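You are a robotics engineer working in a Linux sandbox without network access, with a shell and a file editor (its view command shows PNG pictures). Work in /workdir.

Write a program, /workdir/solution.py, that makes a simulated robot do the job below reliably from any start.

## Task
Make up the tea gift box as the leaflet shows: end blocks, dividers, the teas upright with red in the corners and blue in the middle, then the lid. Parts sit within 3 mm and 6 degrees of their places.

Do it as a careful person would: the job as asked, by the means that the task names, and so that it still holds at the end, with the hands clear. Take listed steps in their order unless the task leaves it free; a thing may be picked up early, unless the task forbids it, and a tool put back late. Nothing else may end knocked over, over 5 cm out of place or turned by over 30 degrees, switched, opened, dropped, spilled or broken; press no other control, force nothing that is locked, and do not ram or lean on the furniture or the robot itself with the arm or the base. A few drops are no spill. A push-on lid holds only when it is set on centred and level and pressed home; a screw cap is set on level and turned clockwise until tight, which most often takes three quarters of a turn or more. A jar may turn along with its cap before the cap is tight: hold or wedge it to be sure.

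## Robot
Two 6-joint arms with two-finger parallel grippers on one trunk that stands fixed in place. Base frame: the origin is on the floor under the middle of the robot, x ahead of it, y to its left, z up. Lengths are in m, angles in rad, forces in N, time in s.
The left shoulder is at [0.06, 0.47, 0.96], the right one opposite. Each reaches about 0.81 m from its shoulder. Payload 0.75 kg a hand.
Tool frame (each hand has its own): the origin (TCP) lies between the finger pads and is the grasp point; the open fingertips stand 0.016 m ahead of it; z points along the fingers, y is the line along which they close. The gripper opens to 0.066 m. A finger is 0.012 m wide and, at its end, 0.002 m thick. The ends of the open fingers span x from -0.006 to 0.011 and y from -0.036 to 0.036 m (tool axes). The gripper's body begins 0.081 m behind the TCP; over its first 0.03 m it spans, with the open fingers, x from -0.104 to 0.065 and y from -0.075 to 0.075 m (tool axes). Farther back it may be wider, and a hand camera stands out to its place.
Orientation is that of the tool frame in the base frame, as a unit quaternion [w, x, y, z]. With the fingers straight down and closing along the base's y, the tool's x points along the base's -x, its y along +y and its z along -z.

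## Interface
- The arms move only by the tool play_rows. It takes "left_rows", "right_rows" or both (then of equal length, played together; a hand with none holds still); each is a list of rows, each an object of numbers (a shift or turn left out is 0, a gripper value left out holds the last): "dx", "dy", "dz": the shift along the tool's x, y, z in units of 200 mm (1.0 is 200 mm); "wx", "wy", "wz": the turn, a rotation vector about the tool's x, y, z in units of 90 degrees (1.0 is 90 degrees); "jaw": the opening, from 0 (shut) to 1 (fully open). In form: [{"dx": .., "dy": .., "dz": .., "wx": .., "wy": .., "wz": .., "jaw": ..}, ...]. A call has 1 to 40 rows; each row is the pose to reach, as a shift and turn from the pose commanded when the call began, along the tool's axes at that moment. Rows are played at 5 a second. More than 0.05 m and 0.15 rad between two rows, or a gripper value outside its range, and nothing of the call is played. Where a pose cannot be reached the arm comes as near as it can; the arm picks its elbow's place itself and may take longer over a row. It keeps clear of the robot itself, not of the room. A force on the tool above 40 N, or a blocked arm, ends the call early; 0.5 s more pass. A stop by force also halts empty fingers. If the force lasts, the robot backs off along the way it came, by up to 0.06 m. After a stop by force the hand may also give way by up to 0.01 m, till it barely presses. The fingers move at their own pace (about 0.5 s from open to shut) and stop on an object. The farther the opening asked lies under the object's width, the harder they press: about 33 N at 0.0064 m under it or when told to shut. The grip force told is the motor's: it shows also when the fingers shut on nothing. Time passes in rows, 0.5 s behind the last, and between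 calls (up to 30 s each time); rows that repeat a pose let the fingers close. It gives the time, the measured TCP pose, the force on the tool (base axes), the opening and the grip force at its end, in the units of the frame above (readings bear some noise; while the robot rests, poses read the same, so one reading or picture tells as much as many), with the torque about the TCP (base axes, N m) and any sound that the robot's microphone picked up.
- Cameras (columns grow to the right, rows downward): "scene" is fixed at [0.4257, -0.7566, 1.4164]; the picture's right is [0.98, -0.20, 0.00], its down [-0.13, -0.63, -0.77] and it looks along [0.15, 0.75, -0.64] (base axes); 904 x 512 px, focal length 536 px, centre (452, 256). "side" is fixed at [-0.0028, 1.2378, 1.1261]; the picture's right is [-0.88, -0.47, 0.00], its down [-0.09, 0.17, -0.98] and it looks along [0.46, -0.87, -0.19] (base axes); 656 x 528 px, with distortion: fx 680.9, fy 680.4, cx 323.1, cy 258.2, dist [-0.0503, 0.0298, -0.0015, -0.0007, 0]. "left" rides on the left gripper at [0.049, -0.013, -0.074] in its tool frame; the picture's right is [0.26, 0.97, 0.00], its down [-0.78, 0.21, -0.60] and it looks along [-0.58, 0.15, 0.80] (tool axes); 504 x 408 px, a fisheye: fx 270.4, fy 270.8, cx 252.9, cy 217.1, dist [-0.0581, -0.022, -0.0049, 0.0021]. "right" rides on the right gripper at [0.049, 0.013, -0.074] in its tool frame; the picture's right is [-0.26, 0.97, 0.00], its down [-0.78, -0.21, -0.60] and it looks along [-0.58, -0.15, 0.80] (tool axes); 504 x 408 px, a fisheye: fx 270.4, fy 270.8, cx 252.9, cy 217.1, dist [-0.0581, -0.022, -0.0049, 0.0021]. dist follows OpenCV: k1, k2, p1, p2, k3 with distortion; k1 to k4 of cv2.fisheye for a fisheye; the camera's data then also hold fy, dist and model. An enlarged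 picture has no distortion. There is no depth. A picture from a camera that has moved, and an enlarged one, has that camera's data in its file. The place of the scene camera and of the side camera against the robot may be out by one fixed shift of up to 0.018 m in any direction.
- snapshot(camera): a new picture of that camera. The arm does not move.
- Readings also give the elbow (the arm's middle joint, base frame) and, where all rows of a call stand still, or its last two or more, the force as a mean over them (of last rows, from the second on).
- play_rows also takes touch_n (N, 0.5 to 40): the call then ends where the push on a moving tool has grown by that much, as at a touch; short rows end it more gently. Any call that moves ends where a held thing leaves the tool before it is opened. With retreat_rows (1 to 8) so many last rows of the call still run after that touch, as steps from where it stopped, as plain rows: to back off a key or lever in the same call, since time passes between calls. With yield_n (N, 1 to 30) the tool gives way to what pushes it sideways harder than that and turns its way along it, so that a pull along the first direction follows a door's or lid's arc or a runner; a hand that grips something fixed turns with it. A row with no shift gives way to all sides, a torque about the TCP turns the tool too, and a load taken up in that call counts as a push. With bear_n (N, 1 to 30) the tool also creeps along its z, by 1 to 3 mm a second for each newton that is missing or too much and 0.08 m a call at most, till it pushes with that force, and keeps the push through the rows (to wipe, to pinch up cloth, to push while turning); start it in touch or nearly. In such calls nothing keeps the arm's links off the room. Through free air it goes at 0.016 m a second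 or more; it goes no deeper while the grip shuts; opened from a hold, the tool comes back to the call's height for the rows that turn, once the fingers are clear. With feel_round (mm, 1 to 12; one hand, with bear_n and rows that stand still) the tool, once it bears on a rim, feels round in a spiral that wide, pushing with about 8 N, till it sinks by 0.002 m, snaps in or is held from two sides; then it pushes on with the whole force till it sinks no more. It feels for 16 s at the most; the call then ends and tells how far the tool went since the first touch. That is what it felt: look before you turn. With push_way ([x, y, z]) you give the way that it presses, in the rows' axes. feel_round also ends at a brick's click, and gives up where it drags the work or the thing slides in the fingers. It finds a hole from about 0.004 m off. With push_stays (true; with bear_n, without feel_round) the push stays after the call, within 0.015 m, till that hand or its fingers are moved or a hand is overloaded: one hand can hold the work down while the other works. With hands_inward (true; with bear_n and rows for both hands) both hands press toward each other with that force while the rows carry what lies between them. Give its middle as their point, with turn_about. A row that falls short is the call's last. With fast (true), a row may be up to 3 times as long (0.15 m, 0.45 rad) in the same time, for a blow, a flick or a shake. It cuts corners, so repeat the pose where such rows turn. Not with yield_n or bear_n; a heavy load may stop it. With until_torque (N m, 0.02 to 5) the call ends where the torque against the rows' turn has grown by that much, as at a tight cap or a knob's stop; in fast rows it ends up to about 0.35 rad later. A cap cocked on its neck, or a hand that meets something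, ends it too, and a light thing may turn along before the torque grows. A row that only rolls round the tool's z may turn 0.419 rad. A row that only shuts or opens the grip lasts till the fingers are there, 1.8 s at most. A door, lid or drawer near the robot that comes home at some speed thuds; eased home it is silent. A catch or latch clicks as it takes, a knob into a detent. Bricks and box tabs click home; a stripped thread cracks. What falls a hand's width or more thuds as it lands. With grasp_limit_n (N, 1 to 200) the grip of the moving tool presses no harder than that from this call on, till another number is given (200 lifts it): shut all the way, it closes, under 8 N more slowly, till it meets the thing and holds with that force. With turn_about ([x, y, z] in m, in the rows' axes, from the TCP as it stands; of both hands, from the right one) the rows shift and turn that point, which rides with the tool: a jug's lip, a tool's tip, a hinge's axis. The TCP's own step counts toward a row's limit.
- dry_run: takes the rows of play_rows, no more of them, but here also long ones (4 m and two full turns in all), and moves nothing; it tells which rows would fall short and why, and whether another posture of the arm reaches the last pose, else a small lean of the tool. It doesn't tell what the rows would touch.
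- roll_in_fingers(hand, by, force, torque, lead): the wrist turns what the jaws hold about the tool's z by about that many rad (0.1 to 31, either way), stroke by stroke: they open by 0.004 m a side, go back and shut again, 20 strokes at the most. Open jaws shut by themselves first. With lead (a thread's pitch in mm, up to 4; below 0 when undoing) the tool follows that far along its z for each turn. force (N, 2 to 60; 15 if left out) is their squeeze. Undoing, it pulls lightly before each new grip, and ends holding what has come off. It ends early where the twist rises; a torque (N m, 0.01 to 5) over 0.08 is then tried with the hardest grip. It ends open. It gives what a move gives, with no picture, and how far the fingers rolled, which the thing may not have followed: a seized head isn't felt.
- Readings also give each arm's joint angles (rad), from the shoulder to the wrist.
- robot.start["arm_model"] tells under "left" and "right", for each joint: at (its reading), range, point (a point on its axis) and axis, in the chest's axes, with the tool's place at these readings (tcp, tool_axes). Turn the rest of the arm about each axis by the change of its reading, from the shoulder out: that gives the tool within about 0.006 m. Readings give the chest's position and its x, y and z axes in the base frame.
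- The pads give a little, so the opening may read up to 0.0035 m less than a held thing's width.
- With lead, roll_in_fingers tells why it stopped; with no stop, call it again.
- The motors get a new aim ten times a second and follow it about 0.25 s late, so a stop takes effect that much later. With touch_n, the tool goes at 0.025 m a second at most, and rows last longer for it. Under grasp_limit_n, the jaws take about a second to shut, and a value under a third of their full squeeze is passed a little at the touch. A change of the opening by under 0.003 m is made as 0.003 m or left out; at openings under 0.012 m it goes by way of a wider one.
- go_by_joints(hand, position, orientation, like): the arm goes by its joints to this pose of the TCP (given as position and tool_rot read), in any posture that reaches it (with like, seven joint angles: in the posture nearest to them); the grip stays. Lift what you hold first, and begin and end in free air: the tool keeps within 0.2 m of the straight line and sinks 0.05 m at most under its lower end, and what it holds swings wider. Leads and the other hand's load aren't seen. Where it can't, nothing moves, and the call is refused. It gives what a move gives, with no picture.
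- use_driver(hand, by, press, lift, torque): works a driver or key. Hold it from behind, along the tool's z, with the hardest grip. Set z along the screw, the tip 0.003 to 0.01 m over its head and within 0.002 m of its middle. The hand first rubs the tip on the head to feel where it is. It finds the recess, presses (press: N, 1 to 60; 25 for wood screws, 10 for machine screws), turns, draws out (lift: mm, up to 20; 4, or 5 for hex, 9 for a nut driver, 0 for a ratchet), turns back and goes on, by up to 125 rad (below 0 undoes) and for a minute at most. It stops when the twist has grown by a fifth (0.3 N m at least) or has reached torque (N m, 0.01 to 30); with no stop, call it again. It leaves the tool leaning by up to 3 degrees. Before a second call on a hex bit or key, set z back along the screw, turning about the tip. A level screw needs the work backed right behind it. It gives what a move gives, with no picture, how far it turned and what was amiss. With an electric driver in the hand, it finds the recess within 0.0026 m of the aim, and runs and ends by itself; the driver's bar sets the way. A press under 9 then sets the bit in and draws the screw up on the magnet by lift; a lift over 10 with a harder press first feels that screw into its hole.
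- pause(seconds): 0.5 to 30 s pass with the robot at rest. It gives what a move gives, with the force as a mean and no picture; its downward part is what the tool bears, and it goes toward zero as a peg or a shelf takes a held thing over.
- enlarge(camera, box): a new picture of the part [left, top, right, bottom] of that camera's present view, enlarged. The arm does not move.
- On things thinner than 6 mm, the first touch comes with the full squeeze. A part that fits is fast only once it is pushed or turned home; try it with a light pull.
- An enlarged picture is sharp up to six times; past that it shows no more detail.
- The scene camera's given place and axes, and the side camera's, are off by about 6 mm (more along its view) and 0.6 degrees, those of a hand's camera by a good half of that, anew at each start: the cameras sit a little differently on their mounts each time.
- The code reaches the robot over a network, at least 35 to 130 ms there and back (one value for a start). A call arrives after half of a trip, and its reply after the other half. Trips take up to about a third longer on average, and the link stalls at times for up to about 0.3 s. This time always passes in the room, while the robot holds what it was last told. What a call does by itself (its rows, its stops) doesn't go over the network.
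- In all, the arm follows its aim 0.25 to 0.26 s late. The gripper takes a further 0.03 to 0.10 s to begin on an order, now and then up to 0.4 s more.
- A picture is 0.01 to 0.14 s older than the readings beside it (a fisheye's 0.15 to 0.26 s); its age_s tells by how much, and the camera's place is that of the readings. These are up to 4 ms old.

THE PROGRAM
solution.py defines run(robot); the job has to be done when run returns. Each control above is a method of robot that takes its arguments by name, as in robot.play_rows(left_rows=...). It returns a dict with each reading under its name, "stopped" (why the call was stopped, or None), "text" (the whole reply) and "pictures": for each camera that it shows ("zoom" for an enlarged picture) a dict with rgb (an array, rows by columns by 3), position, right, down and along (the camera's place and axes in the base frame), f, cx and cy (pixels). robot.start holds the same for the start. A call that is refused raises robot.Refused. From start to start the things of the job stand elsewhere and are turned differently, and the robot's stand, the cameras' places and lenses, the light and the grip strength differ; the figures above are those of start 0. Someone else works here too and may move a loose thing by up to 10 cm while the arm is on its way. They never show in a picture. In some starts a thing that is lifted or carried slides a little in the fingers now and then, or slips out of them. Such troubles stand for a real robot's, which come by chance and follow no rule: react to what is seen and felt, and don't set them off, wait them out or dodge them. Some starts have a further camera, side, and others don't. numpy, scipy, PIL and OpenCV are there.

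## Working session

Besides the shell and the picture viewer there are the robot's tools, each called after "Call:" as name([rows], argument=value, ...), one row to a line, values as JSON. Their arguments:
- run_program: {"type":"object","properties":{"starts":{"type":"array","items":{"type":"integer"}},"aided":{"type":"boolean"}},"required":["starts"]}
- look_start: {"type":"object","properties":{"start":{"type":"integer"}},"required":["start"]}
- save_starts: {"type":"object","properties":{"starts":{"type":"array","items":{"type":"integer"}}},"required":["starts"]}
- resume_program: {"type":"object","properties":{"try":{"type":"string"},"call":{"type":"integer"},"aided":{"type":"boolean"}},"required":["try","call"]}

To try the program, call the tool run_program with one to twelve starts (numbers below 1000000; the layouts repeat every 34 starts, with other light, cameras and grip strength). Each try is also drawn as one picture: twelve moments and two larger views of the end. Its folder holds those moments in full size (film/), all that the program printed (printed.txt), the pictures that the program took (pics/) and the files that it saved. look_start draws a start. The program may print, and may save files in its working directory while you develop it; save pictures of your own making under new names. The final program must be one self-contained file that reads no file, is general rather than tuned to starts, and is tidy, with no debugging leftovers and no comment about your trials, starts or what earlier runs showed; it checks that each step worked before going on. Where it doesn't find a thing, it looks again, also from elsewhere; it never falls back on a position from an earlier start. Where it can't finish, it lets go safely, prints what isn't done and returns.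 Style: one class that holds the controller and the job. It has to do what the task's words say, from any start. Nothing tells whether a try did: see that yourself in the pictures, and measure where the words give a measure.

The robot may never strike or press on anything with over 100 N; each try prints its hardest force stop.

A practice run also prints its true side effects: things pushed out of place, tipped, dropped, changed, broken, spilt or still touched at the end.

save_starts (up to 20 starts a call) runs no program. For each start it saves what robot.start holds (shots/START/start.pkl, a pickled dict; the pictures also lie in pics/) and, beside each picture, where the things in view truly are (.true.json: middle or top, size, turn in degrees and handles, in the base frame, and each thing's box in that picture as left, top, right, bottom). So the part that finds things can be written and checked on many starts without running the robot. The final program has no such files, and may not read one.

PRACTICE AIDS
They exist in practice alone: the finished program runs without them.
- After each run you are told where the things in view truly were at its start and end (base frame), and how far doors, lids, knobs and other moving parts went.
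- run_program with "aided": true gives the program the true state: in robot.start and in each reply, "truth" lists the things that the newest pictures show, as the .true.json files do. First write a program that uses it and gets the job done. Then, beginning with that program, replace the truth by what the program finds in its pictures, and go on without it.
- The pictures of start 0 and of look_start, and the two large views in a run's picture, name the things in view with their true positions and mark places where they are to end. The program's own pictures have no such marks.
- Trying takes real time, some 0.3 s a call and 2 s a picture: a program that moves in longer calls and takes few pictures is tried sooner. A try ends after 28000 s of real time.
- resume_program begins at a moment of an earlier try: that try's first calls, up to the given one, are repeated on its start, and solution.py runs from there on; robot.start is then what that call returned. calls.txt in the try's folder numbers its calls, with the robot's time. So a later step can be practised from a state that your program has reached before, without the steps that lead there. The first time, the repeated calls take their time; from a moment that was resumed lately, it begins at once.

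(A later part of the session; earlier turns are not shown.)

```bash
cd /workdir && cat src/40_model.py src/45_look.py
```

```text
class TeaBoxJob:
    """Makes up the tea gift box, and holds the controller that it is done with.

    All that is known of the arms' errors and of the things' places is kept in one Kalman filter. Its
    nodes are poses on a parent (the stand, an arm's link, a hand, the box); the hands' cameras feed it.
    """

    def __init__(self, robot):
        self.robot, self.reply = robot, robot.start
        self.rng = np.random.default_rng(0)
        self.cov, self.nodes, self.things = np.zeros((0, 0)), [], []
        self.stand = self.add_node(None, shift(z=-BENCH_HEIGHT), (0, 0, 12, 0.3, 0.3, 0))
        self.arms = [self.make_arm('left', 1), self.make_arm('right', -1)]
        self.eye = Bag(name='scene', mount=np.eye(4), gains=None, hand=self.add_node(
            self.stand, camera_pose(robot.start['pictures']['scene']), (12, 12, 15, 0.6, 0.6, 0.6)))
        for kind, count in COUNTS.items():
            for _ in range(count):
                self.add_thing(kind, None, np.eye(4), np.zeros(6)).lost = True
        self.box, self.rack, self.leaflet = (self.of_kind(kind)[0] for kind in ('box', 'rack', 'leaflet'))
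        self.rack.form = FULL_RACK
        self.bench, self.move, self.setbacks, self.drift = None, None, 0, np.zeros(2)
        self.filled = [None] * len(PLACES)

    # ------------------------------------------------------------ what is known

    @staticmethod
    def variances(sigmas):
        return np.diag((np.array(sigmas) * np.repeat([MM, DEG], 3)) ** 2)

    def add_node(self, parent, local, sigmas):
        """sigmas: the doubt along and about its own axes, in millimetres and degrees."""
        node = Bag(at=slice(len(self.cov), len(self.cov) + 6), parent=parent, pose=local, rates=np.eye(6))
        self.cov = block_diag(self.cov, self.variances(sigmas))
        self.nodes.append(node)
        return node

    def make_arm(self, name, side):
        arm = Bag(name=name, side=side, shoulder=shift(0.06, 0.47 * side, 0.96), offsets=np.zeros(6),
                  gains=None, opening=JAW_SPAN, command=None, q=None, parked=False, rising=np.zeros(6, bool),
                  lag=np.zeros((2, 6)))
        arm.base = self.add_node(self.stand, arm.shoulder, (3, 3, 3, 0.4, 0.4, 0.4))
        arm.links = self.add_node(arm.base, np.eye(4), np.zeros(6))
        self.cov[arm.links.at, arm.links.at] = np.diag((np.array([1.5, 0.8, 0.8, 4.5, 2, 3.5]) * DEG) ** 2)
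        arm.wrist = self.add_node(arm.links, np.eye(4), (2, 2, 2, 0.4, 0.4, 0.4))
        arm.hand = self.add_node(arm.wrist, np.eye(4), np.zeros(6))
        read = self.read_pose(arm)
        arm.mount = arm.given_mount = inv(read) @ camera_pose(self.robot.start['pictures'][name])
        self.set_joints(arm, read)
        return arm

    def read_pose(self, arm):
        w, x, y, z = self.reply[arm.name + '_tool_rot']
        return pose(Rotation.from_quat([x, y, z, w]).as_matrix(), self.reply[arm.name + '_position'])

    def set_joints(self, arm, read):
        """Takes in a read tool pose. The hand's own small error is forgotten as the arm moves."""
        q = arm_joints(inv(arm.shoulder) @ read)
        kept = 0.0 if arm.q is None else math.exp(-np.abs(q - arm.q).sum() / 0.6)
        arm.q, at = q, arm.hand.at
        arm.links.pose, arm.links.rates = arm_pose(q + arm.offsets)
        arm.hand.pose = twist(kept * untwist(arm.hand.pose))
        self.cov[at] *= kept
        self.cov[:, at] *= kept
        self.cov[at, at] += (1.005 - kept ** 2) * self.variances((0.7, 0.7, 0.7, 0.22, 0.22, 0.22))

    def where(self, node):
        return np.eye(4) if node is None else self.where(node.parent) @ node.pose

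    def rates(self, node):
        """How the node twists, in its own frame, with the filter's state."""
        if node is None:
            return np.zeros((6, len(self.cov)))
        rates = adjoint(inv(node.pose)) @ self.rates(node.parent)
        rates[:, node.at] += node.rates
        return rates

    def relative(self, thing, node):
        """A thing's pose in the frame of a node, and how it twists there with the filter's state."""
        T = inv(self.where(node)) @ self.where(thing)
        return T, self.rates(thing) - adjoint(inv(T)) @ self.rates(node)

    def attach(self, thing, parent):
        thing.pose, rates = self.relative(thing, parent)
        thing.parent = parent
        self.cov[thing.at] = rates @ self.cov
        self.cov[:, thing.at] = self.cov @ rates.T

    def turn_frame(self, thing, turn):
        """Turns a thing's own frame about its axis."""
        thing.pose, rates = thing.pose @ turn, adjoint(inv(turn))
        self.cov[thing.at] = rates @ self.cov[thing.at]
        self.cov[:, thing.at] = self.cov[:, thing.at] @ rates.T

    def put(self, thing, parent, local, sigmas):
        """Forgets all about where a thing was."""
        thing.parent, thing.pose = parent, local
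        self.cov[thing.at] = self.cov[:, thing.at] = 0
        self.cov[thing.at, thing.at] = self.variances(sigmas)

    def add_thing(self, kind, parent, local, sigmas):
        thing = self.add_node(parent, local, sigmas)
        vars(thing).update(kind=kind, form=SHAPES[kind], lost=False, sides_known=True)
        self.things.append(thing)
        return thing

    def of_kind(self, *kinds):
        return [thing for thing in self.things if thing.kind in kinds]

    def on_bench(self):
        return [thing for thing in self.things if thing.parent is None and not thing.lost]

    def correct(self, change):
        for node in self.nodes:
            if change[node.at].any():
                node.pose = node.pose @ twist(change[node.at])
        for arm in self.arms:
            arm.offsets = arm.offsets + change[arm.links.at]
            arm.links.pose, arm.links.rates = arm_pose(arm.q + arm.offsets)

    def surprise(self, arm, thing, fit):
        """The squared number of standard deviations by which a fit differs from what was expected."""
        T, rates = self.relative(thing, arm.hand)
        off = untwist(inv(fit.pose) @ inv(arm.mount) @ T)
        return off @ np.linalg.solve(np.eye(6) + fit.information @ rates @ self.cov @ rates.T, fit.information @ off)

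    def fuse(self, arm, thing, fit):
        """Takes a fit of a thing in this arm's picture into the filter."""
        change = np.zeros(len(self.cov))
        for _ in range(4):
            T, rates = self.relative(thing, arm.hand)
            off = untwist(inv(fit.pose) @ inv(arm.mount) @ T) - rates @ change
            shared = self.cov @ rates.T
            gain = shared @ np.linalg.inv(np.eye(6) + fit.information @ rates @ shared)
            step = gain @ (fit.pull - fit.information @ off) - change
            self.correct(step)
            change += step
            if np.abs(step).max() < 3 * MM:
                break
        self.cov -= gain @ fit.information @ shared.T
        self.cov = (self.cov + self.cov.T) / 2

    # ------------------------------------------------------------ looking

    def photograph(self, arm):
        tall = self.move and self.move.thing.kind in DIVIDERS
        return self.robot.enlarge(camera=arm.name, box=TALL_PICTURE if tall else PICTURE)['pictures']['zoom']

    def enter(self, arm, picture):
        """Makes the filter's arm stand as it did for this picture."""
        self.set_joints(arm, camera_pose(picture) @ inv(arm.given_mount))
        return view_of(picture, arm.gains)

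    def overview(self, point, radius):
        """The scene camera's view of a ball round a point.

        Its pose is let drift, so that it tells little more than how things stand to each other.
        """
        eye, whole = self.eye, self.robot.start['pictures']['scene']
        x, y, z = apply(inv(self.camera(eye)), point)
        size, half = np.array(whole['rgb'].shape[1::-1]), radius / z * whole['f']
        middle = np.clip(np.array([x, y]) / z * whole['f'] + (whole['cx'], whole['cy']), half, size - half)
        box = np.clip([middle - half, middle + half], 0, size).round().astype(int)
        picture = self.robot.enlarge(camera='scene', box=box.ravel().tolist())['pictures']['zoom']
        if eye.gains is None:
            eye.gains = white_balance([picture])
        self.cov[eye.hand.at, eye.hand.at] += self.variances((1, 1, 2, 0.05, 0.05, 0.15))
        return view_of(picture, eye.gains)

    def camera(self, arm):
        return self.where(arm.hand) @ arm.mount

    def calibrate_camera(self, arm, pictures):
        """Measures the camera's colour cast, and its place on the hand from the open fingers."""
        arm.gains = white_balance(pictures)
        view = view_of(dict(pictures[0], rgb=np.median([picture['rgb'] for picture in pictures], 0)), arm.gains)
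        fingers = (fingers_shape(arm.opening, DARK), inv(arm.given_mount) @ PINCH)
        carry = adjoint(inv(fingers[1]))
        spread = carry @ self.variances((5, 5, 5, 0.25, 0.25, 0.25)) @ carry.T
        fit = max((match(view, fingers, [], spread, self.rng) for _ in range(4)), key=lambda fit: fit.support)
        arm.mount = PINCH @ inv(fit.pose)
        return fit.support > 0.8

    def robot_parts(self, arm):
        """The shapes and poses of the parts of the robot that this arm's camera, or the scene camera, may see."""
        if arm is not self.eye:
            return [(fingers_shape(arm.opening), self.where(arm.hand) @ PINCH)]
        parts = []
        for arm in self.arms:
            waist, shoulder, elbow = (arm.q + arm.offsets)[:3]
            upper = self.where(arm.base) @ pose(rot_z(waist) @ rot_y(shoulder + BEND))
            parts += self.robot_parts(arm) + [(GRIPPER, self.where(arm.hand)), (LINK, upper),
                                              (LINK, upper @ pose(rot_y(elbow - BEND), (0, 0, UPPER_ARM)))]
        return parts

    def scene(self, arm, without=()):
        """The items that this arm's camera has before it."""
        back = inv(self.camera(arm))
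        things = [(thing.form, self.where(thing)) for thing in self.things if not thing.lost and thing not in without]
        return [(form, back @ T) for form, T in self.robot_parts(arm) + things]

    def freedom(self, thing, share):
        """The covariance of the twist by which a thing may have shifted unnoticed; share is how disturbed it is.

        A held part pivots in the fingers long before it shifts in any other way.
        """
        if thing.parent is None:
            return share ** 2 * self.variances((3, 3, 0, 0, 0, 3))
        if thing.parent in self.things:
            return share ** 2 * self.variances((1.0, 1.0, 0.3, 0.3, 0.3, 0.8))
        carry, rare = adjoint(inv(thing.pose) @ PINCH), min(share, 1.0)
        sigmas = (2, 0.3 * rare, 2.5 * rare, 1.2 * rare, 5, 2 if len(thing.form.drums) else 0.5 * rare)
        return share ** 2 * carry @ self.variances(sigmas) @ carry.T

    def loosen(self, thing, share):
        self.cov[thing.at, thing.at] += self.freedom(thing, share)

    def fit_thing(self, arm, view, thing, guess=None, slack=0.3):
        """Fits a thing near where it is expected, or near a guess of its pose."""
        T, rates = self.relative(thing, arm.hand)
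        spread = rates @ self.cov @ rates.T + self.freedom(thing, slack) + self.variances([0.05] * 6)
        if guess is not None:
            T, rows = inv(self.where(arm.hand)) @ guess, [0, 1, 5]
            spread += self.variances((30, 30, 0, 0, 0, 30))
            seen = spread[np.ix_(rows, rows)] + self.variances((5, 5, 0, 0, 0, 6))[np.ix_(rows, rows)]
            spread -= spread[:, rows] @ np.linalg.solve(seen, spread[rows])
        others = self.scene(arm, [thing] + [other for other in self.things if other.parent is thing])
        others += [(other.form, inv(arm.mount) @ T @ other.pose) for other in self.things
                   if other.parent is thing and not other.lost]
        return match(view, (thing.form, inv(arm.mount) @ T), others, spread, self.rng)

    @staticmethod
    def convincing(thing, fit, least):
        """Enough of the edges have to be borne out, and the colour as well unless nearly all are."""
        printed = thing.kind in ('rack', 'leaflet') + DIVIDERS
        return fit.support > least - 0.12 * printed and (fit.cover > 0.42 or fit.support > 0.9 and fit.share > 3.5)

    def check(self, arm, view, thing):
        """Follows a thing in a picture: True if it is there, False if not, None if that can't be told."""
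        best = None
        for slack in (0.3, 1.2, 2.5):
            fit = self.fit_thing(arm, view, thing, slack=slack)
            if fit is None or fit.share < 1.0:
                break
            if best is None or fit.support > best.support + 0.06:
                best, needed = fit, slack
            if self.convincing(thing, best, 0.82):
                break
        if best is None:
            return None
        if not self.convincing(thing, best, 0.7 if needed < 1 else 0.76):
            return False if best.share > 3 and best.support < (0.75 if best.cover < 0.35 else 0.55) else None
        for _ in range(6):
            if self.surprise(arm, thing, best) < 25:
                self.loosen(thing, 0.02)
                self.fuse(arm, thing, best)
                return True
            self.loosen(thing, needed)
            needed *= 1.5
        return None

    def follow(self, arm, view, focus=(), extra=3, sure=()):
        """Checks the things of the focus and the nearest others in view; gives those that were seen.

        One that is missing from the bench is sought nearby, unless it is sure to be there.
        """
        back, seen = inv(self.camera(arm)), []
        middles = [(apply(back @ self.where(thing), thing.form.middle), thing) for thing in self.things
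                   if not thing.lost and thing not in focus and thing.kind != 'leaflet']
        near = [(np.linalg.norm(middle) / math.sqrt(thing.form.radius), thing) for middle, thing in middles
                if middle[2] > 0.03 and inside(view, project(view, middle), -view.f * thing.form.radius / middle[2] / 2)]
        for thing in list(focus) + [thing for _, thing in sorted(near, key=lambda pair: pair[0])]:
            if len(seen) >= len(focus) + extra:
                break
            found = self.check(arm, view, thing)
            if found:
                seen.append(thing)
            elif found is False and thing.parent is None and thing not in sure:
                if self.detect(arm, view, thing, within=0.16):
                    seen.append(thing)
                elif thing is not self.box and np.linalg.norm(apply(back, thing.pose[:3, 3])) < 0.32:
                    thing.lost = True
        return seen

    def look(self, arm, *focus, extra=2):
        """Looks with a hand's camera, and at the box with the scene camera too; gives what was seen."""
        seen = []
        if self.box in focus:
            view = self.overview(apply(self.box.pose, (0, 0, 45 * MM)), 0.12)
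            order = sorted(focus, key=lambda thing: (thing is not self.box, thing.parent is not self.box))
            seen = [thing for thing in order if self.check(self.eye, view, thing)]
        return seen + self.follow(arm, self.enter(arm, self.photograph(arm)), focus, extra, seen)

    def detections(self, arm, view, thing, within=math.inf):
        """Fits of a thing wherever its outline shows on the bench and nothing else is known to be."""
        fits, was = [], self.where(thing)
        others = [other for other in self.on_bench() if other is not thing]
        for guess in outline_hits(view, self.camera(arm), thing.form, self.scene(arm, self.things), 3 + COUNTS[thing.kind]):
            guess = turned_like(guess, was, max(thing.form.repeats, 2))
            if np.linalg.norm(guess[:2, 3] - was[:2, 3]) > within or any(
                    flat_distance(other.form, other.pose, guess[None, :3, 3]) < 2 * MM for other in others):
                continue
            if thing.kind == 'leaflet' and abs(yaw_of(guess)) > 25 * DEG:
                continue
            fit = self.fit_thing(arm, view, thing, guess)
            if fit is not None and fit.share > (3 if thing.kind == 'leaflet' else 4):
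                if fit.cover > 0.55 or thing.kind == 'block' and fit.support > 0.93 and fit.share > 8:
                    fits.append(fit)
        return [fit for fit in fits if self.convincing(thing, fit, 0.88 - 0.03 * (thing.kind in ('rack', 'leaflet')))]

    @staticmethod
    def merit(fit):
        return fit.support * min(fit.share, 8) ** 0.2

    def adopt(self, arm, thing, fit):
        """Takes a thing to be where a fit has it."""
        T = self.camera(arm) @ fit.pose
        if thing.lost or self.surprise(arm, thing, fit) > 25:
            self.put(thing, None, flat(T[0, 3], T[1, 3], yaw_of(T)), (60, 60, 0, 0, 0, 20))
            thing.sides_known = thing.kind != 'block' and thing.form is not FULL_RACK
        thing.lost = False
        self.fuse(arm, thing, fit)

    def detect(self, arm, view, thing, within=math.inf):
        fits = self.detections(arm, view, thing, within)
        if fits:
            self.adopt(arm, thing, max(fits, key=self.merit))
        return bool(fits)

    def aim_at(self, arm, point, distance, roll=0.0, least_tilt=0):
        """The most upright tool pose in reach that has a point well in the camera's view."""
        apart = np.array(point[:2]) - self.where(arm.base)[:2, 3]
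        yaw = math.atan2(apart[1], apart[0])
        tools = np.array([shift(*point[:2], 0.03) @ pointing(yaw, tilt * DEG) @ flat(0, 0, roll, -distance)
                          for tilt in range(least_tilt, 61, 4)])
        return tools[np.argmin(self.strain(arm, tools) + np.arange(len(tools)) * 0.3)]

    def scan(self, arm, shots):
        """Looks for lost things in pictures.

        The box comes first, as it shows the arm's errors best, and the leaflet before the teas that it depicts.
        """
        for picture in shots:
            if self.detect(arm, self.enter(arm, picture), self.box):
                break
        for picture in shots:
            view = self.enter(arm, picture)
            self.follow(arm, view, extra=20)
            for kind in ('box', 'lid', 'block') + (() if self.leaflet.lost else TEAS):
                for thing in self.of_kind(kind):
                    if thing.lost and not self.detect(arm, view, thing):
                        break
        for thing in self.of_kind('rack', 'leaflet'):
            found = [(fit, picture) for picture in shots if thing.lost
                     for fit in self.detections(arm, self.enter(arm, picture), thing)]
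            if found:
                fit, picture = max(found, key=lambda pair: self.merit(pair[0]))
                self.enter(arm, picture)
                self.adopt(arm, thing, fit)
        self.take_reply(self.reply)

    def survey(self, arm, aims):
        """Takes pictures of these points of the bench and looks for lost things in them."""
        shots = []
        self.make_room(arm)
        for x, y in aims:
            self.travel(arm, self.aim_at(arm, (x, y), 0.33 + 0.4 * max(x - 0.65, 0)))
            shots.append(self.photograph(arm))
        self.park(arm)
        if arm.gains is None:
            self.calibrate_camera(arm, shots)
        for _ in range(3):
            lost = sum(thing.lost for thing in self.things)
            self.scan(arm, shots)
            if sum(thing.lost for thing in self.things) in (0, lost):
                break

    def inspect(self, thing):
        """Looks closely at a block or at the rack to learn which way round it stands."""
        for roll in (0.0, 0.7, -0.7):
            ways = [(arm, self.aim_at(arm, thing.pose[:2, 3], distance, roll)) for arm in self.free_arms()
                    for distance in (0.11 + thing.form.radius * 0.4, 0.2)]
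            arm, tool = min(ways, key=lambda way: self.strain(*way) + 20 * gap(way[1], thing.pose)[0])
            self.hover(arm, tool, JAW_SPAN, apply(tool, hand_points(JAW_SPAN))[:, 2].min() - CLEAR)
            view = self.enter(arm, self.photograph(arm))
            if thing not in self.follow(arm, view, [thing]):
                continue
            evidence = self.side_evidence(arm, view, thing)
            if abs(evidence) > 1:
                self.turn_frame(thing, flat(0, 0, math.pi * (evidence < 0)))
                thing.sides_known = True
                return
        raise Setback(f'it is not seen which way round the {thing.kind} stands')

    def side_evidence(self, arm, view, thing):
        """Over 1 if a block's grooves or the rack's long dividers are where they are taken to be."""
        back, marks = inv(self.camera(arm)), []
        for turn in (0, math.pi):
            T = back @ thing.pose @ flat(0, 0, turn)
            if thing.kind == 'block':
                spots = cuboid((4.2, 5.8), (-23.5, 23.5), (56,)) * MM
            else:
                spots = cuboid((-23.5, 23.5), (-48, 16), (46,)) * MM
            along = np.array([0, 1, 0] if thing.kind == 'block' else [1, 0, 0]) * 6.5 * MM
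            notch, *rim = (lookup(view.levels, project(view, apply(T, spots + k * along))) for k in (0, -1, 1))
            marks.append(np.abs(notch - np.mean(rim, 0)).mean() + 0.1)
        return math.log(marks[0] / marks[1], 1.7)

    def split_rack(self):
        """From here on the dividers are things of their own."""
        self.rack.form = SHAPES['rack']
        for kind, at in RACK_PLACES:
            self.add_thing(kind, self.rack, shift(*at), (2, 0.4, 0.5, 1.5, 0.3, 0.4))
```

```bash
cd /workdir && cat src/50_move.py src/55_plan.py
```

```text
    # ------------------------------------------------------------ moving the arms

    def joints_for(self, arm, tools):
        """The joint readings at which the hand truly has these poses."""
        return arm_joints(inv(self.where(arm.base)) @ tools @ inv(arm.wrist.pose @ arm.hand.pose)) - arm.offsets

    def strain(self, arm, tools, weight=1.0):
        """What it costs the arm to hold the hand at these poses: it is least exact when stretched."""
        q = self.joints_for(arm, tools)
        awkward = (np.maximum(1.4 - q[..., 2], 0) / 0.5) ** 2 + (q[..., 3] / 0.9) ** 2 + (q[..., 5] / 2.7) ** 4
        return weight * awkward + UNREACHABLE * ((q < JOINT_LOW) | (q > JOINT_HIGH)).any(-1)

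    def take_reply(self, reply):
        self.reply = reply
        for arm in self.arms:
            self.set_joints(arm, self.read_pose(arm))
            arm.opening = reply[arm.name + '_opening']

    def send(self, arm, aims, opening, **options):
        """Plays rows that lead through these commanded poses; False if the call was stopped."""
        poses = [arm.command]
        for aim in aims:
            last, (distance, angle) = poses[-1], gap(poses[-1], aim)
            count = int(max(distance / 0.046, angle / 0.14)) + 1
            poses += [between(last, aim, (k + 1) / count) for k in range(count)]
        jaw = {} if opening is None else {'jaw': min(max(opening / JAW_SPAN, 0.0), 1.0)}
        for first in range(1, len(poses), 40):
            steps = [untwist(inv(arm.command) @ T) / np.repeat([0.2, math.pi / 2], 3) for T in poses[first:first + 40]]
            rows = [dict(zip(('dx', 'dy', 'dz', 'wx', 'wy', 'wz'), step.tolist()), **jaw) for step in steps]
            self.take_reply(self.robot.play_rows(**{arm.name + '_rows': rows}, **options))
            arm.command = poses[first + len(rows) - 1]
            if self.reply['stopped']:
                return False
        return True

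    def send_joints(self, arm, aim):
        """Commands joint angles outright, which lands more exactly than rows; False if it was stopped."""
        goal = arm_pose(aim)[0]
        T = arm.shoulder @ goal
        x, y, z, w = Rotation.from_matrix(T[:3, :3]).as_quat().tolist()
        try:
            reply = self.robot.go_by_joints(hand=arm.name, position=T[:3, 3].tolist(), orientation=[w, x, y, z])
        except self.robot.Refused:
            return self.send(arm, [goal], None)
        arm.command = goal
        self.take_reply(reply)
        return not reply['stopped']

    def anchor(self, arm):
        """Where the commanded pose is not known, as after a stop, the arm is told to stay where it is."""
        arm.command = arm_pose(arm.q)[0]
        self.send_joints(arm, np.maximum(arm.q - (usual_lag(arm.q) + arm.lag).mean(0), JOINT_LOW - JOINT_SLACK))

    def play(self, arm, path, learn=0.35, opening=None):
        """Moves through joint readings. Each joint is aimed past by what it lags on its way up or down.

        The lags are learnt from moves through free air.
        """
        if ((path < JOINT_LOW - JOINT_SLACK) | (path > JOINT_HIGH + JOINT_SLACK)).any():
            raise Setback(f'a pose is beyond the {arm.name} arm')
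        stuck, aims, arm.parked = arm.q, [], False
        for q in path:
            moves = np.abs(q - stuck) > 2.5e-3
            arm.rising, stuck = np.where(moves, q > stuck, arm.rising), np.where(moves, q, stuck)
            aims.append(q - np.where(arm.rising, *(usual_lag(q) + arm.lag)))
        if len(aims) == 1 and opening is None:
            arrived = self.send_joints(arm, aims[0])
        else:
            arrived = self.send(arm, [arm_pose(q)[0] for q in aims], opening)
        if not arrived:
            why = self.reply['stopped']
            self.anchor(arm)
            raise Setback(why)
        miss = np.clip(arm.q - path[-1], -0.012, 0.012) * np.where([arm.rising, ~arm.rising], 1, 0.2)
        arm.lag = np.clip(arm.lag + learn * miss, -0.014, 0.014)

    def line(self, arm, goal, step=25 * MM):
        """The joint readings on the straight way to a tool pose."""
        start = self.where(arm.hand)
        distance, angle = gap(start, goal)
        count = int(max(distance / step, angle / 0.12)) + 1
        return self.joints_for(arm, np.array([between(start, goal, (k + 1) / count) for k in range(count)]))

    def glide(self, arm, goal, step=25 * MM, learn=0.35):
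        self.play(arm, self.line(arm, goal, step), learn)

    def lift(self, arm, height):
        """Lifts the hand as straight as its joints allow."""
        path = self.line(arm, lifted(self.where(arm.hand), height))
        self.play(arm, np.clip(path, JOINT_LOW - JOINT_SLACK, JOINT_HIGH + JOINT_SLACK))

    def home_in(self, arm, goal, points, axes, tolerance, tries=5):
        """Comes down to a tool pose, again and again, until these points of the tool are within tolerance.

        Joints that always come the same way lag the same, so each try makes up for the last one's miss.
        """
        end = self.joints_for(arm, goal)
        run = self.joints_for(arm, lifted(goal, 9 * MM)) - end
        run = np.copysign(np.maximum(np.abs(run), 8e-3), run)
        for count in range(tries):
            off = (apply(self.where(arm.hand), points) - apply(goal, points)) @ axes
            if (np.abs(off) < tolerance * (1 + 0.12 * count)).all():
                return
            if count or off[:, 2].min() < 6 * MM:
                self.play(arm, (end + run)[None])
            self.play(arm, end[None], learn=0.6)

    def outer_points(self, arm):
        """Points around the hand and its load, in the tool's frame."""
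        loads = [apply(thing.pose, corners_of(thing.form)) for thing in self.things if thing.parent is arm.hand]
        return np.vstack([hand_points(arm.opening)] + loads)

    def headroom(self, arm, points, q):
        """By how much these points of the hand pass over the parts, the robot's stand and the leaflet."""
        points = apply(self.where(arm.base) @ arm_pose(q + arm.offsets)[0] @ arm.wrist.pose, points)
        room = points[:, 2] - CLEAR - 45 * MM * (points[:, 0] < STAND_FRONT)
        if not self.leaflet.lost:
            room = np.minimum(room, distance_to(self.leaflet.form, self.leaflet.pose, points) - 28 * MM)
        return room.min()

    def rise(self, arm):
        """Lifts the hand straight up until all of it and of its load is over the parts."""
        lowest = apply(self.where(arm.hand), self.outer_points(arm))[:, 2].min()
        if lowest < CLEAR - 8 * MM:
            self.lift(arm, CLEAR - lowest)

    def travel(self, arm, goal, opening=None):
        """Goes to a raised tool pose by the joints, lifting the shoulder wherever the way is not clear."""
        self.rise(arm)
        end, points = self.joints_for(arm, goal), self.outer_points(arm)
        least = min(0, *(self.headroom(arm, points, q) for q in (arm.q, end)))
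        path = np.linspace(arm.q, end, int(np.abs(end - arm.q).max() / 0.1) + 3)[1:]
        for q in path[:-1]:
            while q[1] > JOINT_LOW[1] and self.headroom(arm, points, q) < least:
                q[1] -= 0.01
        path = np.vstack([np.clip(path, JOINT_LOW - JOINT_SLACK, JOINT_HIGH + JOINT_SLACK), end])
        self.play(arm, path, 0.2, opening)

    def park(self, arm):
        if not arm.parked:
            self.travel(arm, shift(0.3, 0.62 * arm.side, 0.27) @ pointing(0.5 * arm.side))
            arm.parked = True

    def make_room(self, arm):
        for other in self.arms:
            if other is not arm:
                self.park(other)

    def free_arms(self):
        return [arm for arm in self.arms if self.move is None or arm is not self.move.arm]

    # ------------------------------------------------------------ planning
    # Costs come in arrays that end in the axes arm, symmetry of the part, grasp.

    def clearance(self, points, without):
        """The least distance from the known things of each set of points."""
        least = points[..., 2].min(-1)
        for thing in self.things:
            if not thing.lost and thing not in without:
                least = np.minimum(least, distance_to(thing.form, self.where(thing), points).min(-1))
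        return least

    def crowding(self, tools, opening, without):
        room = self.clearance(carry_points(tools, hand_points(opening)), without)
        return UNREACHABLE * (room < 2.5 * MM) + (np.maximum(10 * MM - room, 0) / (5 * MM)) ** 2

    def drop_height(self, tools, thing):
        """How far over its place a part has to be let go so that the fingers touch nothing else."""
        heights = np.arange(0, 21, 4) * MM
        points = carry_points(tools, hand_points(GRIPS[thing.kind].width + 6 * MM))
        room = np.array([self.clearance(points + (0, 0, height), [thing]) for height in heights])
        return np.where(room > 1.5 * MM, heights.reshape((-1,) + (1,) * (room.ndim - 1)), 1.0).min(0)

    @staticmethod
    def tools_at(kind, poses, grasps=None):
        grasps = GRIPS[kind].tools[GRIPS[kind].plain] if grasps is None else grasps
        return (poses[..., None, :, :] @ symmetries(SHAPES[kind]))[..., None, :, :] @ grasps

    def hold_costs(self, tools, weight=0.6, lift=CLEAR):
        return np.stack([np.maximum(self.strain(arm, tools, weight), self.strain(arm, lifted(tools, lift), weight))
                         for arm in self.arms], -3)

    def pick_costs(self, thing, plain=True):
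        """After setbacks these are shaken up, so that the same grasp is not tried again and again."""
        grip = GRIPS[thing.kind]
        chosen = grip.plain | (not plain)
        tools = self.tools_at(thing.kind, self.where(thing), grip.tools[chosen])
        costs = self.hold_costs(tools) + self.crowding(tools, grip.opening, [thing]) + grip.cost[chosen]
        return costs + self.rng.uniform(0, 1.5 * min(max(self.setbacks - 1, 0), 4), costs.shape)

    def put_costs(self, kind, poses):
        """What it costs to put parts in at these poses; a block goes in at a slant."""
        costs = self.hold_costs(self.tools_at(kind, poses), GRIPS[kind].weight)
        if kind == 'block':
            slanted = [self.hold_costs(self.tools_at(kind, poses @ slant)) for slant in BLOCK_SLANTS]
            costs = np.maximum(costs, np.minimum(*slanted))
        return costs

    def place_costs(self, thing, index):
        seat = self.where(self.box) @ PLACES[index][1]
        drop = self.drop_height(self.tools_at(thing.kind, seat), thing) / (10 * MM if thing.kind in TEAS else 0.5 * MM)
        return self.put_costs(thing.kind, seat) + np.minimum(drop ** 2, UNREACHABLE)

    def spare(self, kind):
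        return [thing for thing in self.of_kind(kind) if not thing.lost and thing not in self.filled]

    def free_poses(self, form, count, margin):
        """Random poses at which a shape stands on the part of the bench that is known to be there."""
        poses = np.array([flat(*self.rng.uniform(*self.bench), self.rng.uniform(-math.pi, math.pi))
                          for _ in range(count)])
        corners = carry_points(poses, corners_of(form))[..., :2]
        return poses[((corners > self.bench[0] + margin) & (corners < self.bench[1] - margin)).all((1, 2))]

    def sweeps(self, sites):
        """The poses through which the box is dragged to each site."""
        start = self.box.pose
        return np.array([[between(start, site, t) for t in np.linspace(0, 1, 11)] for site in sites])

    def in_the_way(self, sweeps):
        """The other things on the bench, and for each whether it is in the way of each sweep."""
        things = [thing for thing in self.on_bench() if thing is not self.box]
        room = np.array([flat_distance(self.box.form, sweeps, apply(thing.pose, footprint(thing.form)))
                         for thing in things])
        return things, (room < np.minimum(room[..., :1] - 2 * MM, 13 * MM)).any(-1)

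    def drag_costs(self, sweeps):
        """The cost of each sweep for each arm and pinch of the box's wall."""
        poses = np.concatenate([sweeps, lifted(sweeps[:, [0, -1]], 55 * MM)], 1)
        costs = self.hold_costs(poses[:, :, None] @ WALL_PINCHES, 0.4, 0.0).max(-2)
        return costs + self.crowding(self.box.pose @ WALL_PINCHES, WALL_OPENING, [self.box]) + WALL_COSTS

    def free_spots(self, thing, sweep=()):
        """Poses on the bench at which a part is clear of the others and of the box's way."""
        spots = self.free_poses(thing.form, 700, 0.0)
        obstacles = [(other.form, other.pose) for other in self.on_bench() if other is not thing]
        for form, T in obstacles + [(self.box.form, T) for T in sweep]:
            spots = spots[flat_distance(thing.form, spots, apply(T, footprint(form))) > 24 * MM]
        return spots

    def stages(self, thing, sweep=()):
        """Free spots for a part, and what it costs to bring it there and to pick it up again."""
        spots, grip = self.free_spots(thing, sweep), GRIPS[thing.kind]
        picks, puts = self.pick_costs(thing, False), self.hold_costs(self.tools_at(thing.kind, spots, grip.held))
        way = np.linalg.norm(spots[:, :2, 3] - thing.pose[:2, 3], axis=1)[:, None, None]
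        return Bag(spots=spots, picks=picks, puts=puts, there=picks.min(-2) + puts.min(-2) + way + EXTRA_MOVE,
                   again=puts.min(-2)[..., grip.plain] + grip.cost[grip.plain])

    def fetch_costs(self, thing):
        """What it costs to get a part into each plain grasp of each arm, by way of a spot if need be."""
        costs = self.pick_costs(thing).min(-2)
        if thing.parent is None:
            stages = self.stages(thing)
            via = stages.there.min((1, 2), keepdims=True) + stages.again
            costs = np.minimum(costs, via.min(0, initial=UNREACHABLE))
        return np.minimum(costs, costs.min() + 20) if thing.parent is None else costs

    def site_costs(self, sites, places):
        """What it costs to fill these places with the box at each of some sites."""
        total = 0
        for kind in dict.fromkeys(PLACES[index][0] for index in places):
            picks = np.array([self.fetch_costs(thing) for thing in self.spare(kind)])
            poses = sites[:, None] @ np.array([PLACES[index][1] for index in places if PLACES[index][0] == kind])
            puts = self.put_costs(kind, poses).min(-2)
            pairs = (puts[:, :, None] + picks).min((-2, -1))
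            if kind in TEAS:
                total = total + (pairs.min(1).sum(1) + pairs.min(2).sum(1)) / 2
            else:
                both = [np.minimum(np.diagonal(order, 0, 1, 2), 3 * EXTRA_MOVE + order.min((1, 2))[:, None]).sum(1)
                        for order in (pairs, pairs[:, ::-1])]
                total = total + np.minimum(*both)
        return total

    def choose_site(self, places):
        """Where the box is best dragged for these places; None if it does as well where it is."""
        sites = self.free_poses(self.box.form, 2500, 0.0)
        sweeps = self.sweeps(sites[np.abs(sites[:, 1, 3]) < 0.35])
        things, blocked = self.in_the_way(sweeps)
        costs = [UNREACHABLE if thing.kind in ('rack', 'leaflet') else EXTRA_MOVE for thing in things] @ blocked
        sweeps, costs = sweeps[costs < UNREACHABLE], costs[costs < UNREACHABLE]
        costs += [sum(np.multiply(gap(sweep[0], sweep[-1]), (4, 0.4))) for sweep in sweeps]
        costs += self.drag_costs(sweeps).min((1, 2)) + EXTRA_MOVE / 2
        sites, costs = sweeps[costs < UNREACHABLE, -1], costs[costs < UNREACHABLE]
        best = np.argmin(np.r_[0, costs] + self.site_costs(np.concatenate([[self.box.pose], sites]), places))
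        return sites[best - 1] if best else None

    def staging(self, thing, onward=0.0, sweep=()):
        """The best way to set a part down elsewhere, given what each arm and grasp cost from there on."""
        stages, grip, turns = self.stages(thing, sweep), GRIPS[thing.kind], symmetries(thing.form)
        later = np.minimum(stages.again + onward, stages.again + 20 + np.min(onward)).min((1, 2), keepdims=True)
        total = stages.there + later
        for best in np.argsort(total, axis=None)[:80]:
            spot, side, grasp = np.unravel_index(best, total.shape)
            target = stages.spots[spot] @ turns[stages.puts[spot, side, :, grasp].argmin()]
            if self.crowding((target @ grip.held[grasp])[None], grip.opening, [thing])[0] < 1:
                return Bag(cost=total[spot, side, grasp], thing=thing, arm=self.arms[side], place=None, target=target,
                           turn=turns[stages.picks[side, :, grasp].argmin()], grasp=grip.tools[grasp],
                           held=grip.held[grasp])
        return Bag(cost=math.inf, thing=thing)

    def transfer(self, thing, index):
        """The best way to bring a part straight to a place in the box."""
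        picks, puts = self.pick_costs(thing), self.place_costs(thing, index)
        total, grip, turns = picks.min(1) + puts.min(1), GRIPS[thing.kind], symmetries(thing.form)
        side, grasp = np.unravel_index(total.argmin(), total.shape)
        return Bag(cost=total.min(), thing=thing, arm=self.arms[side], place=index, onward=puts.min(1),
                   turn=turns[picks[side, :, grasp].argmin()], grasp=grip.tools[grip.plain][grasp],
                   held=grip.held[grip.plain][grasp], target=PLACES[index][1] @ turns[puts[side, :, grasp].argmin()])

    def next_move(self, places):
        """The best next move toward filling one of the first kind of these places."""
        kind = PLACES[places[0]][0]
        moves = [self.transfer(thing, index) for thing in self.spare(kind) for index in places
                 if PLACES[index][0] == kind]
        best = min(moves, key=lambda move: move.cost)
        if best.cost > 2 * EXTRA_MOVE and best.thing.parent is None:
            onward = np.min([move.onward for move in moves], 0)
            best = min(best, self.staging(best.thing, onward), key=lambda move: move.cost)
        return best
```

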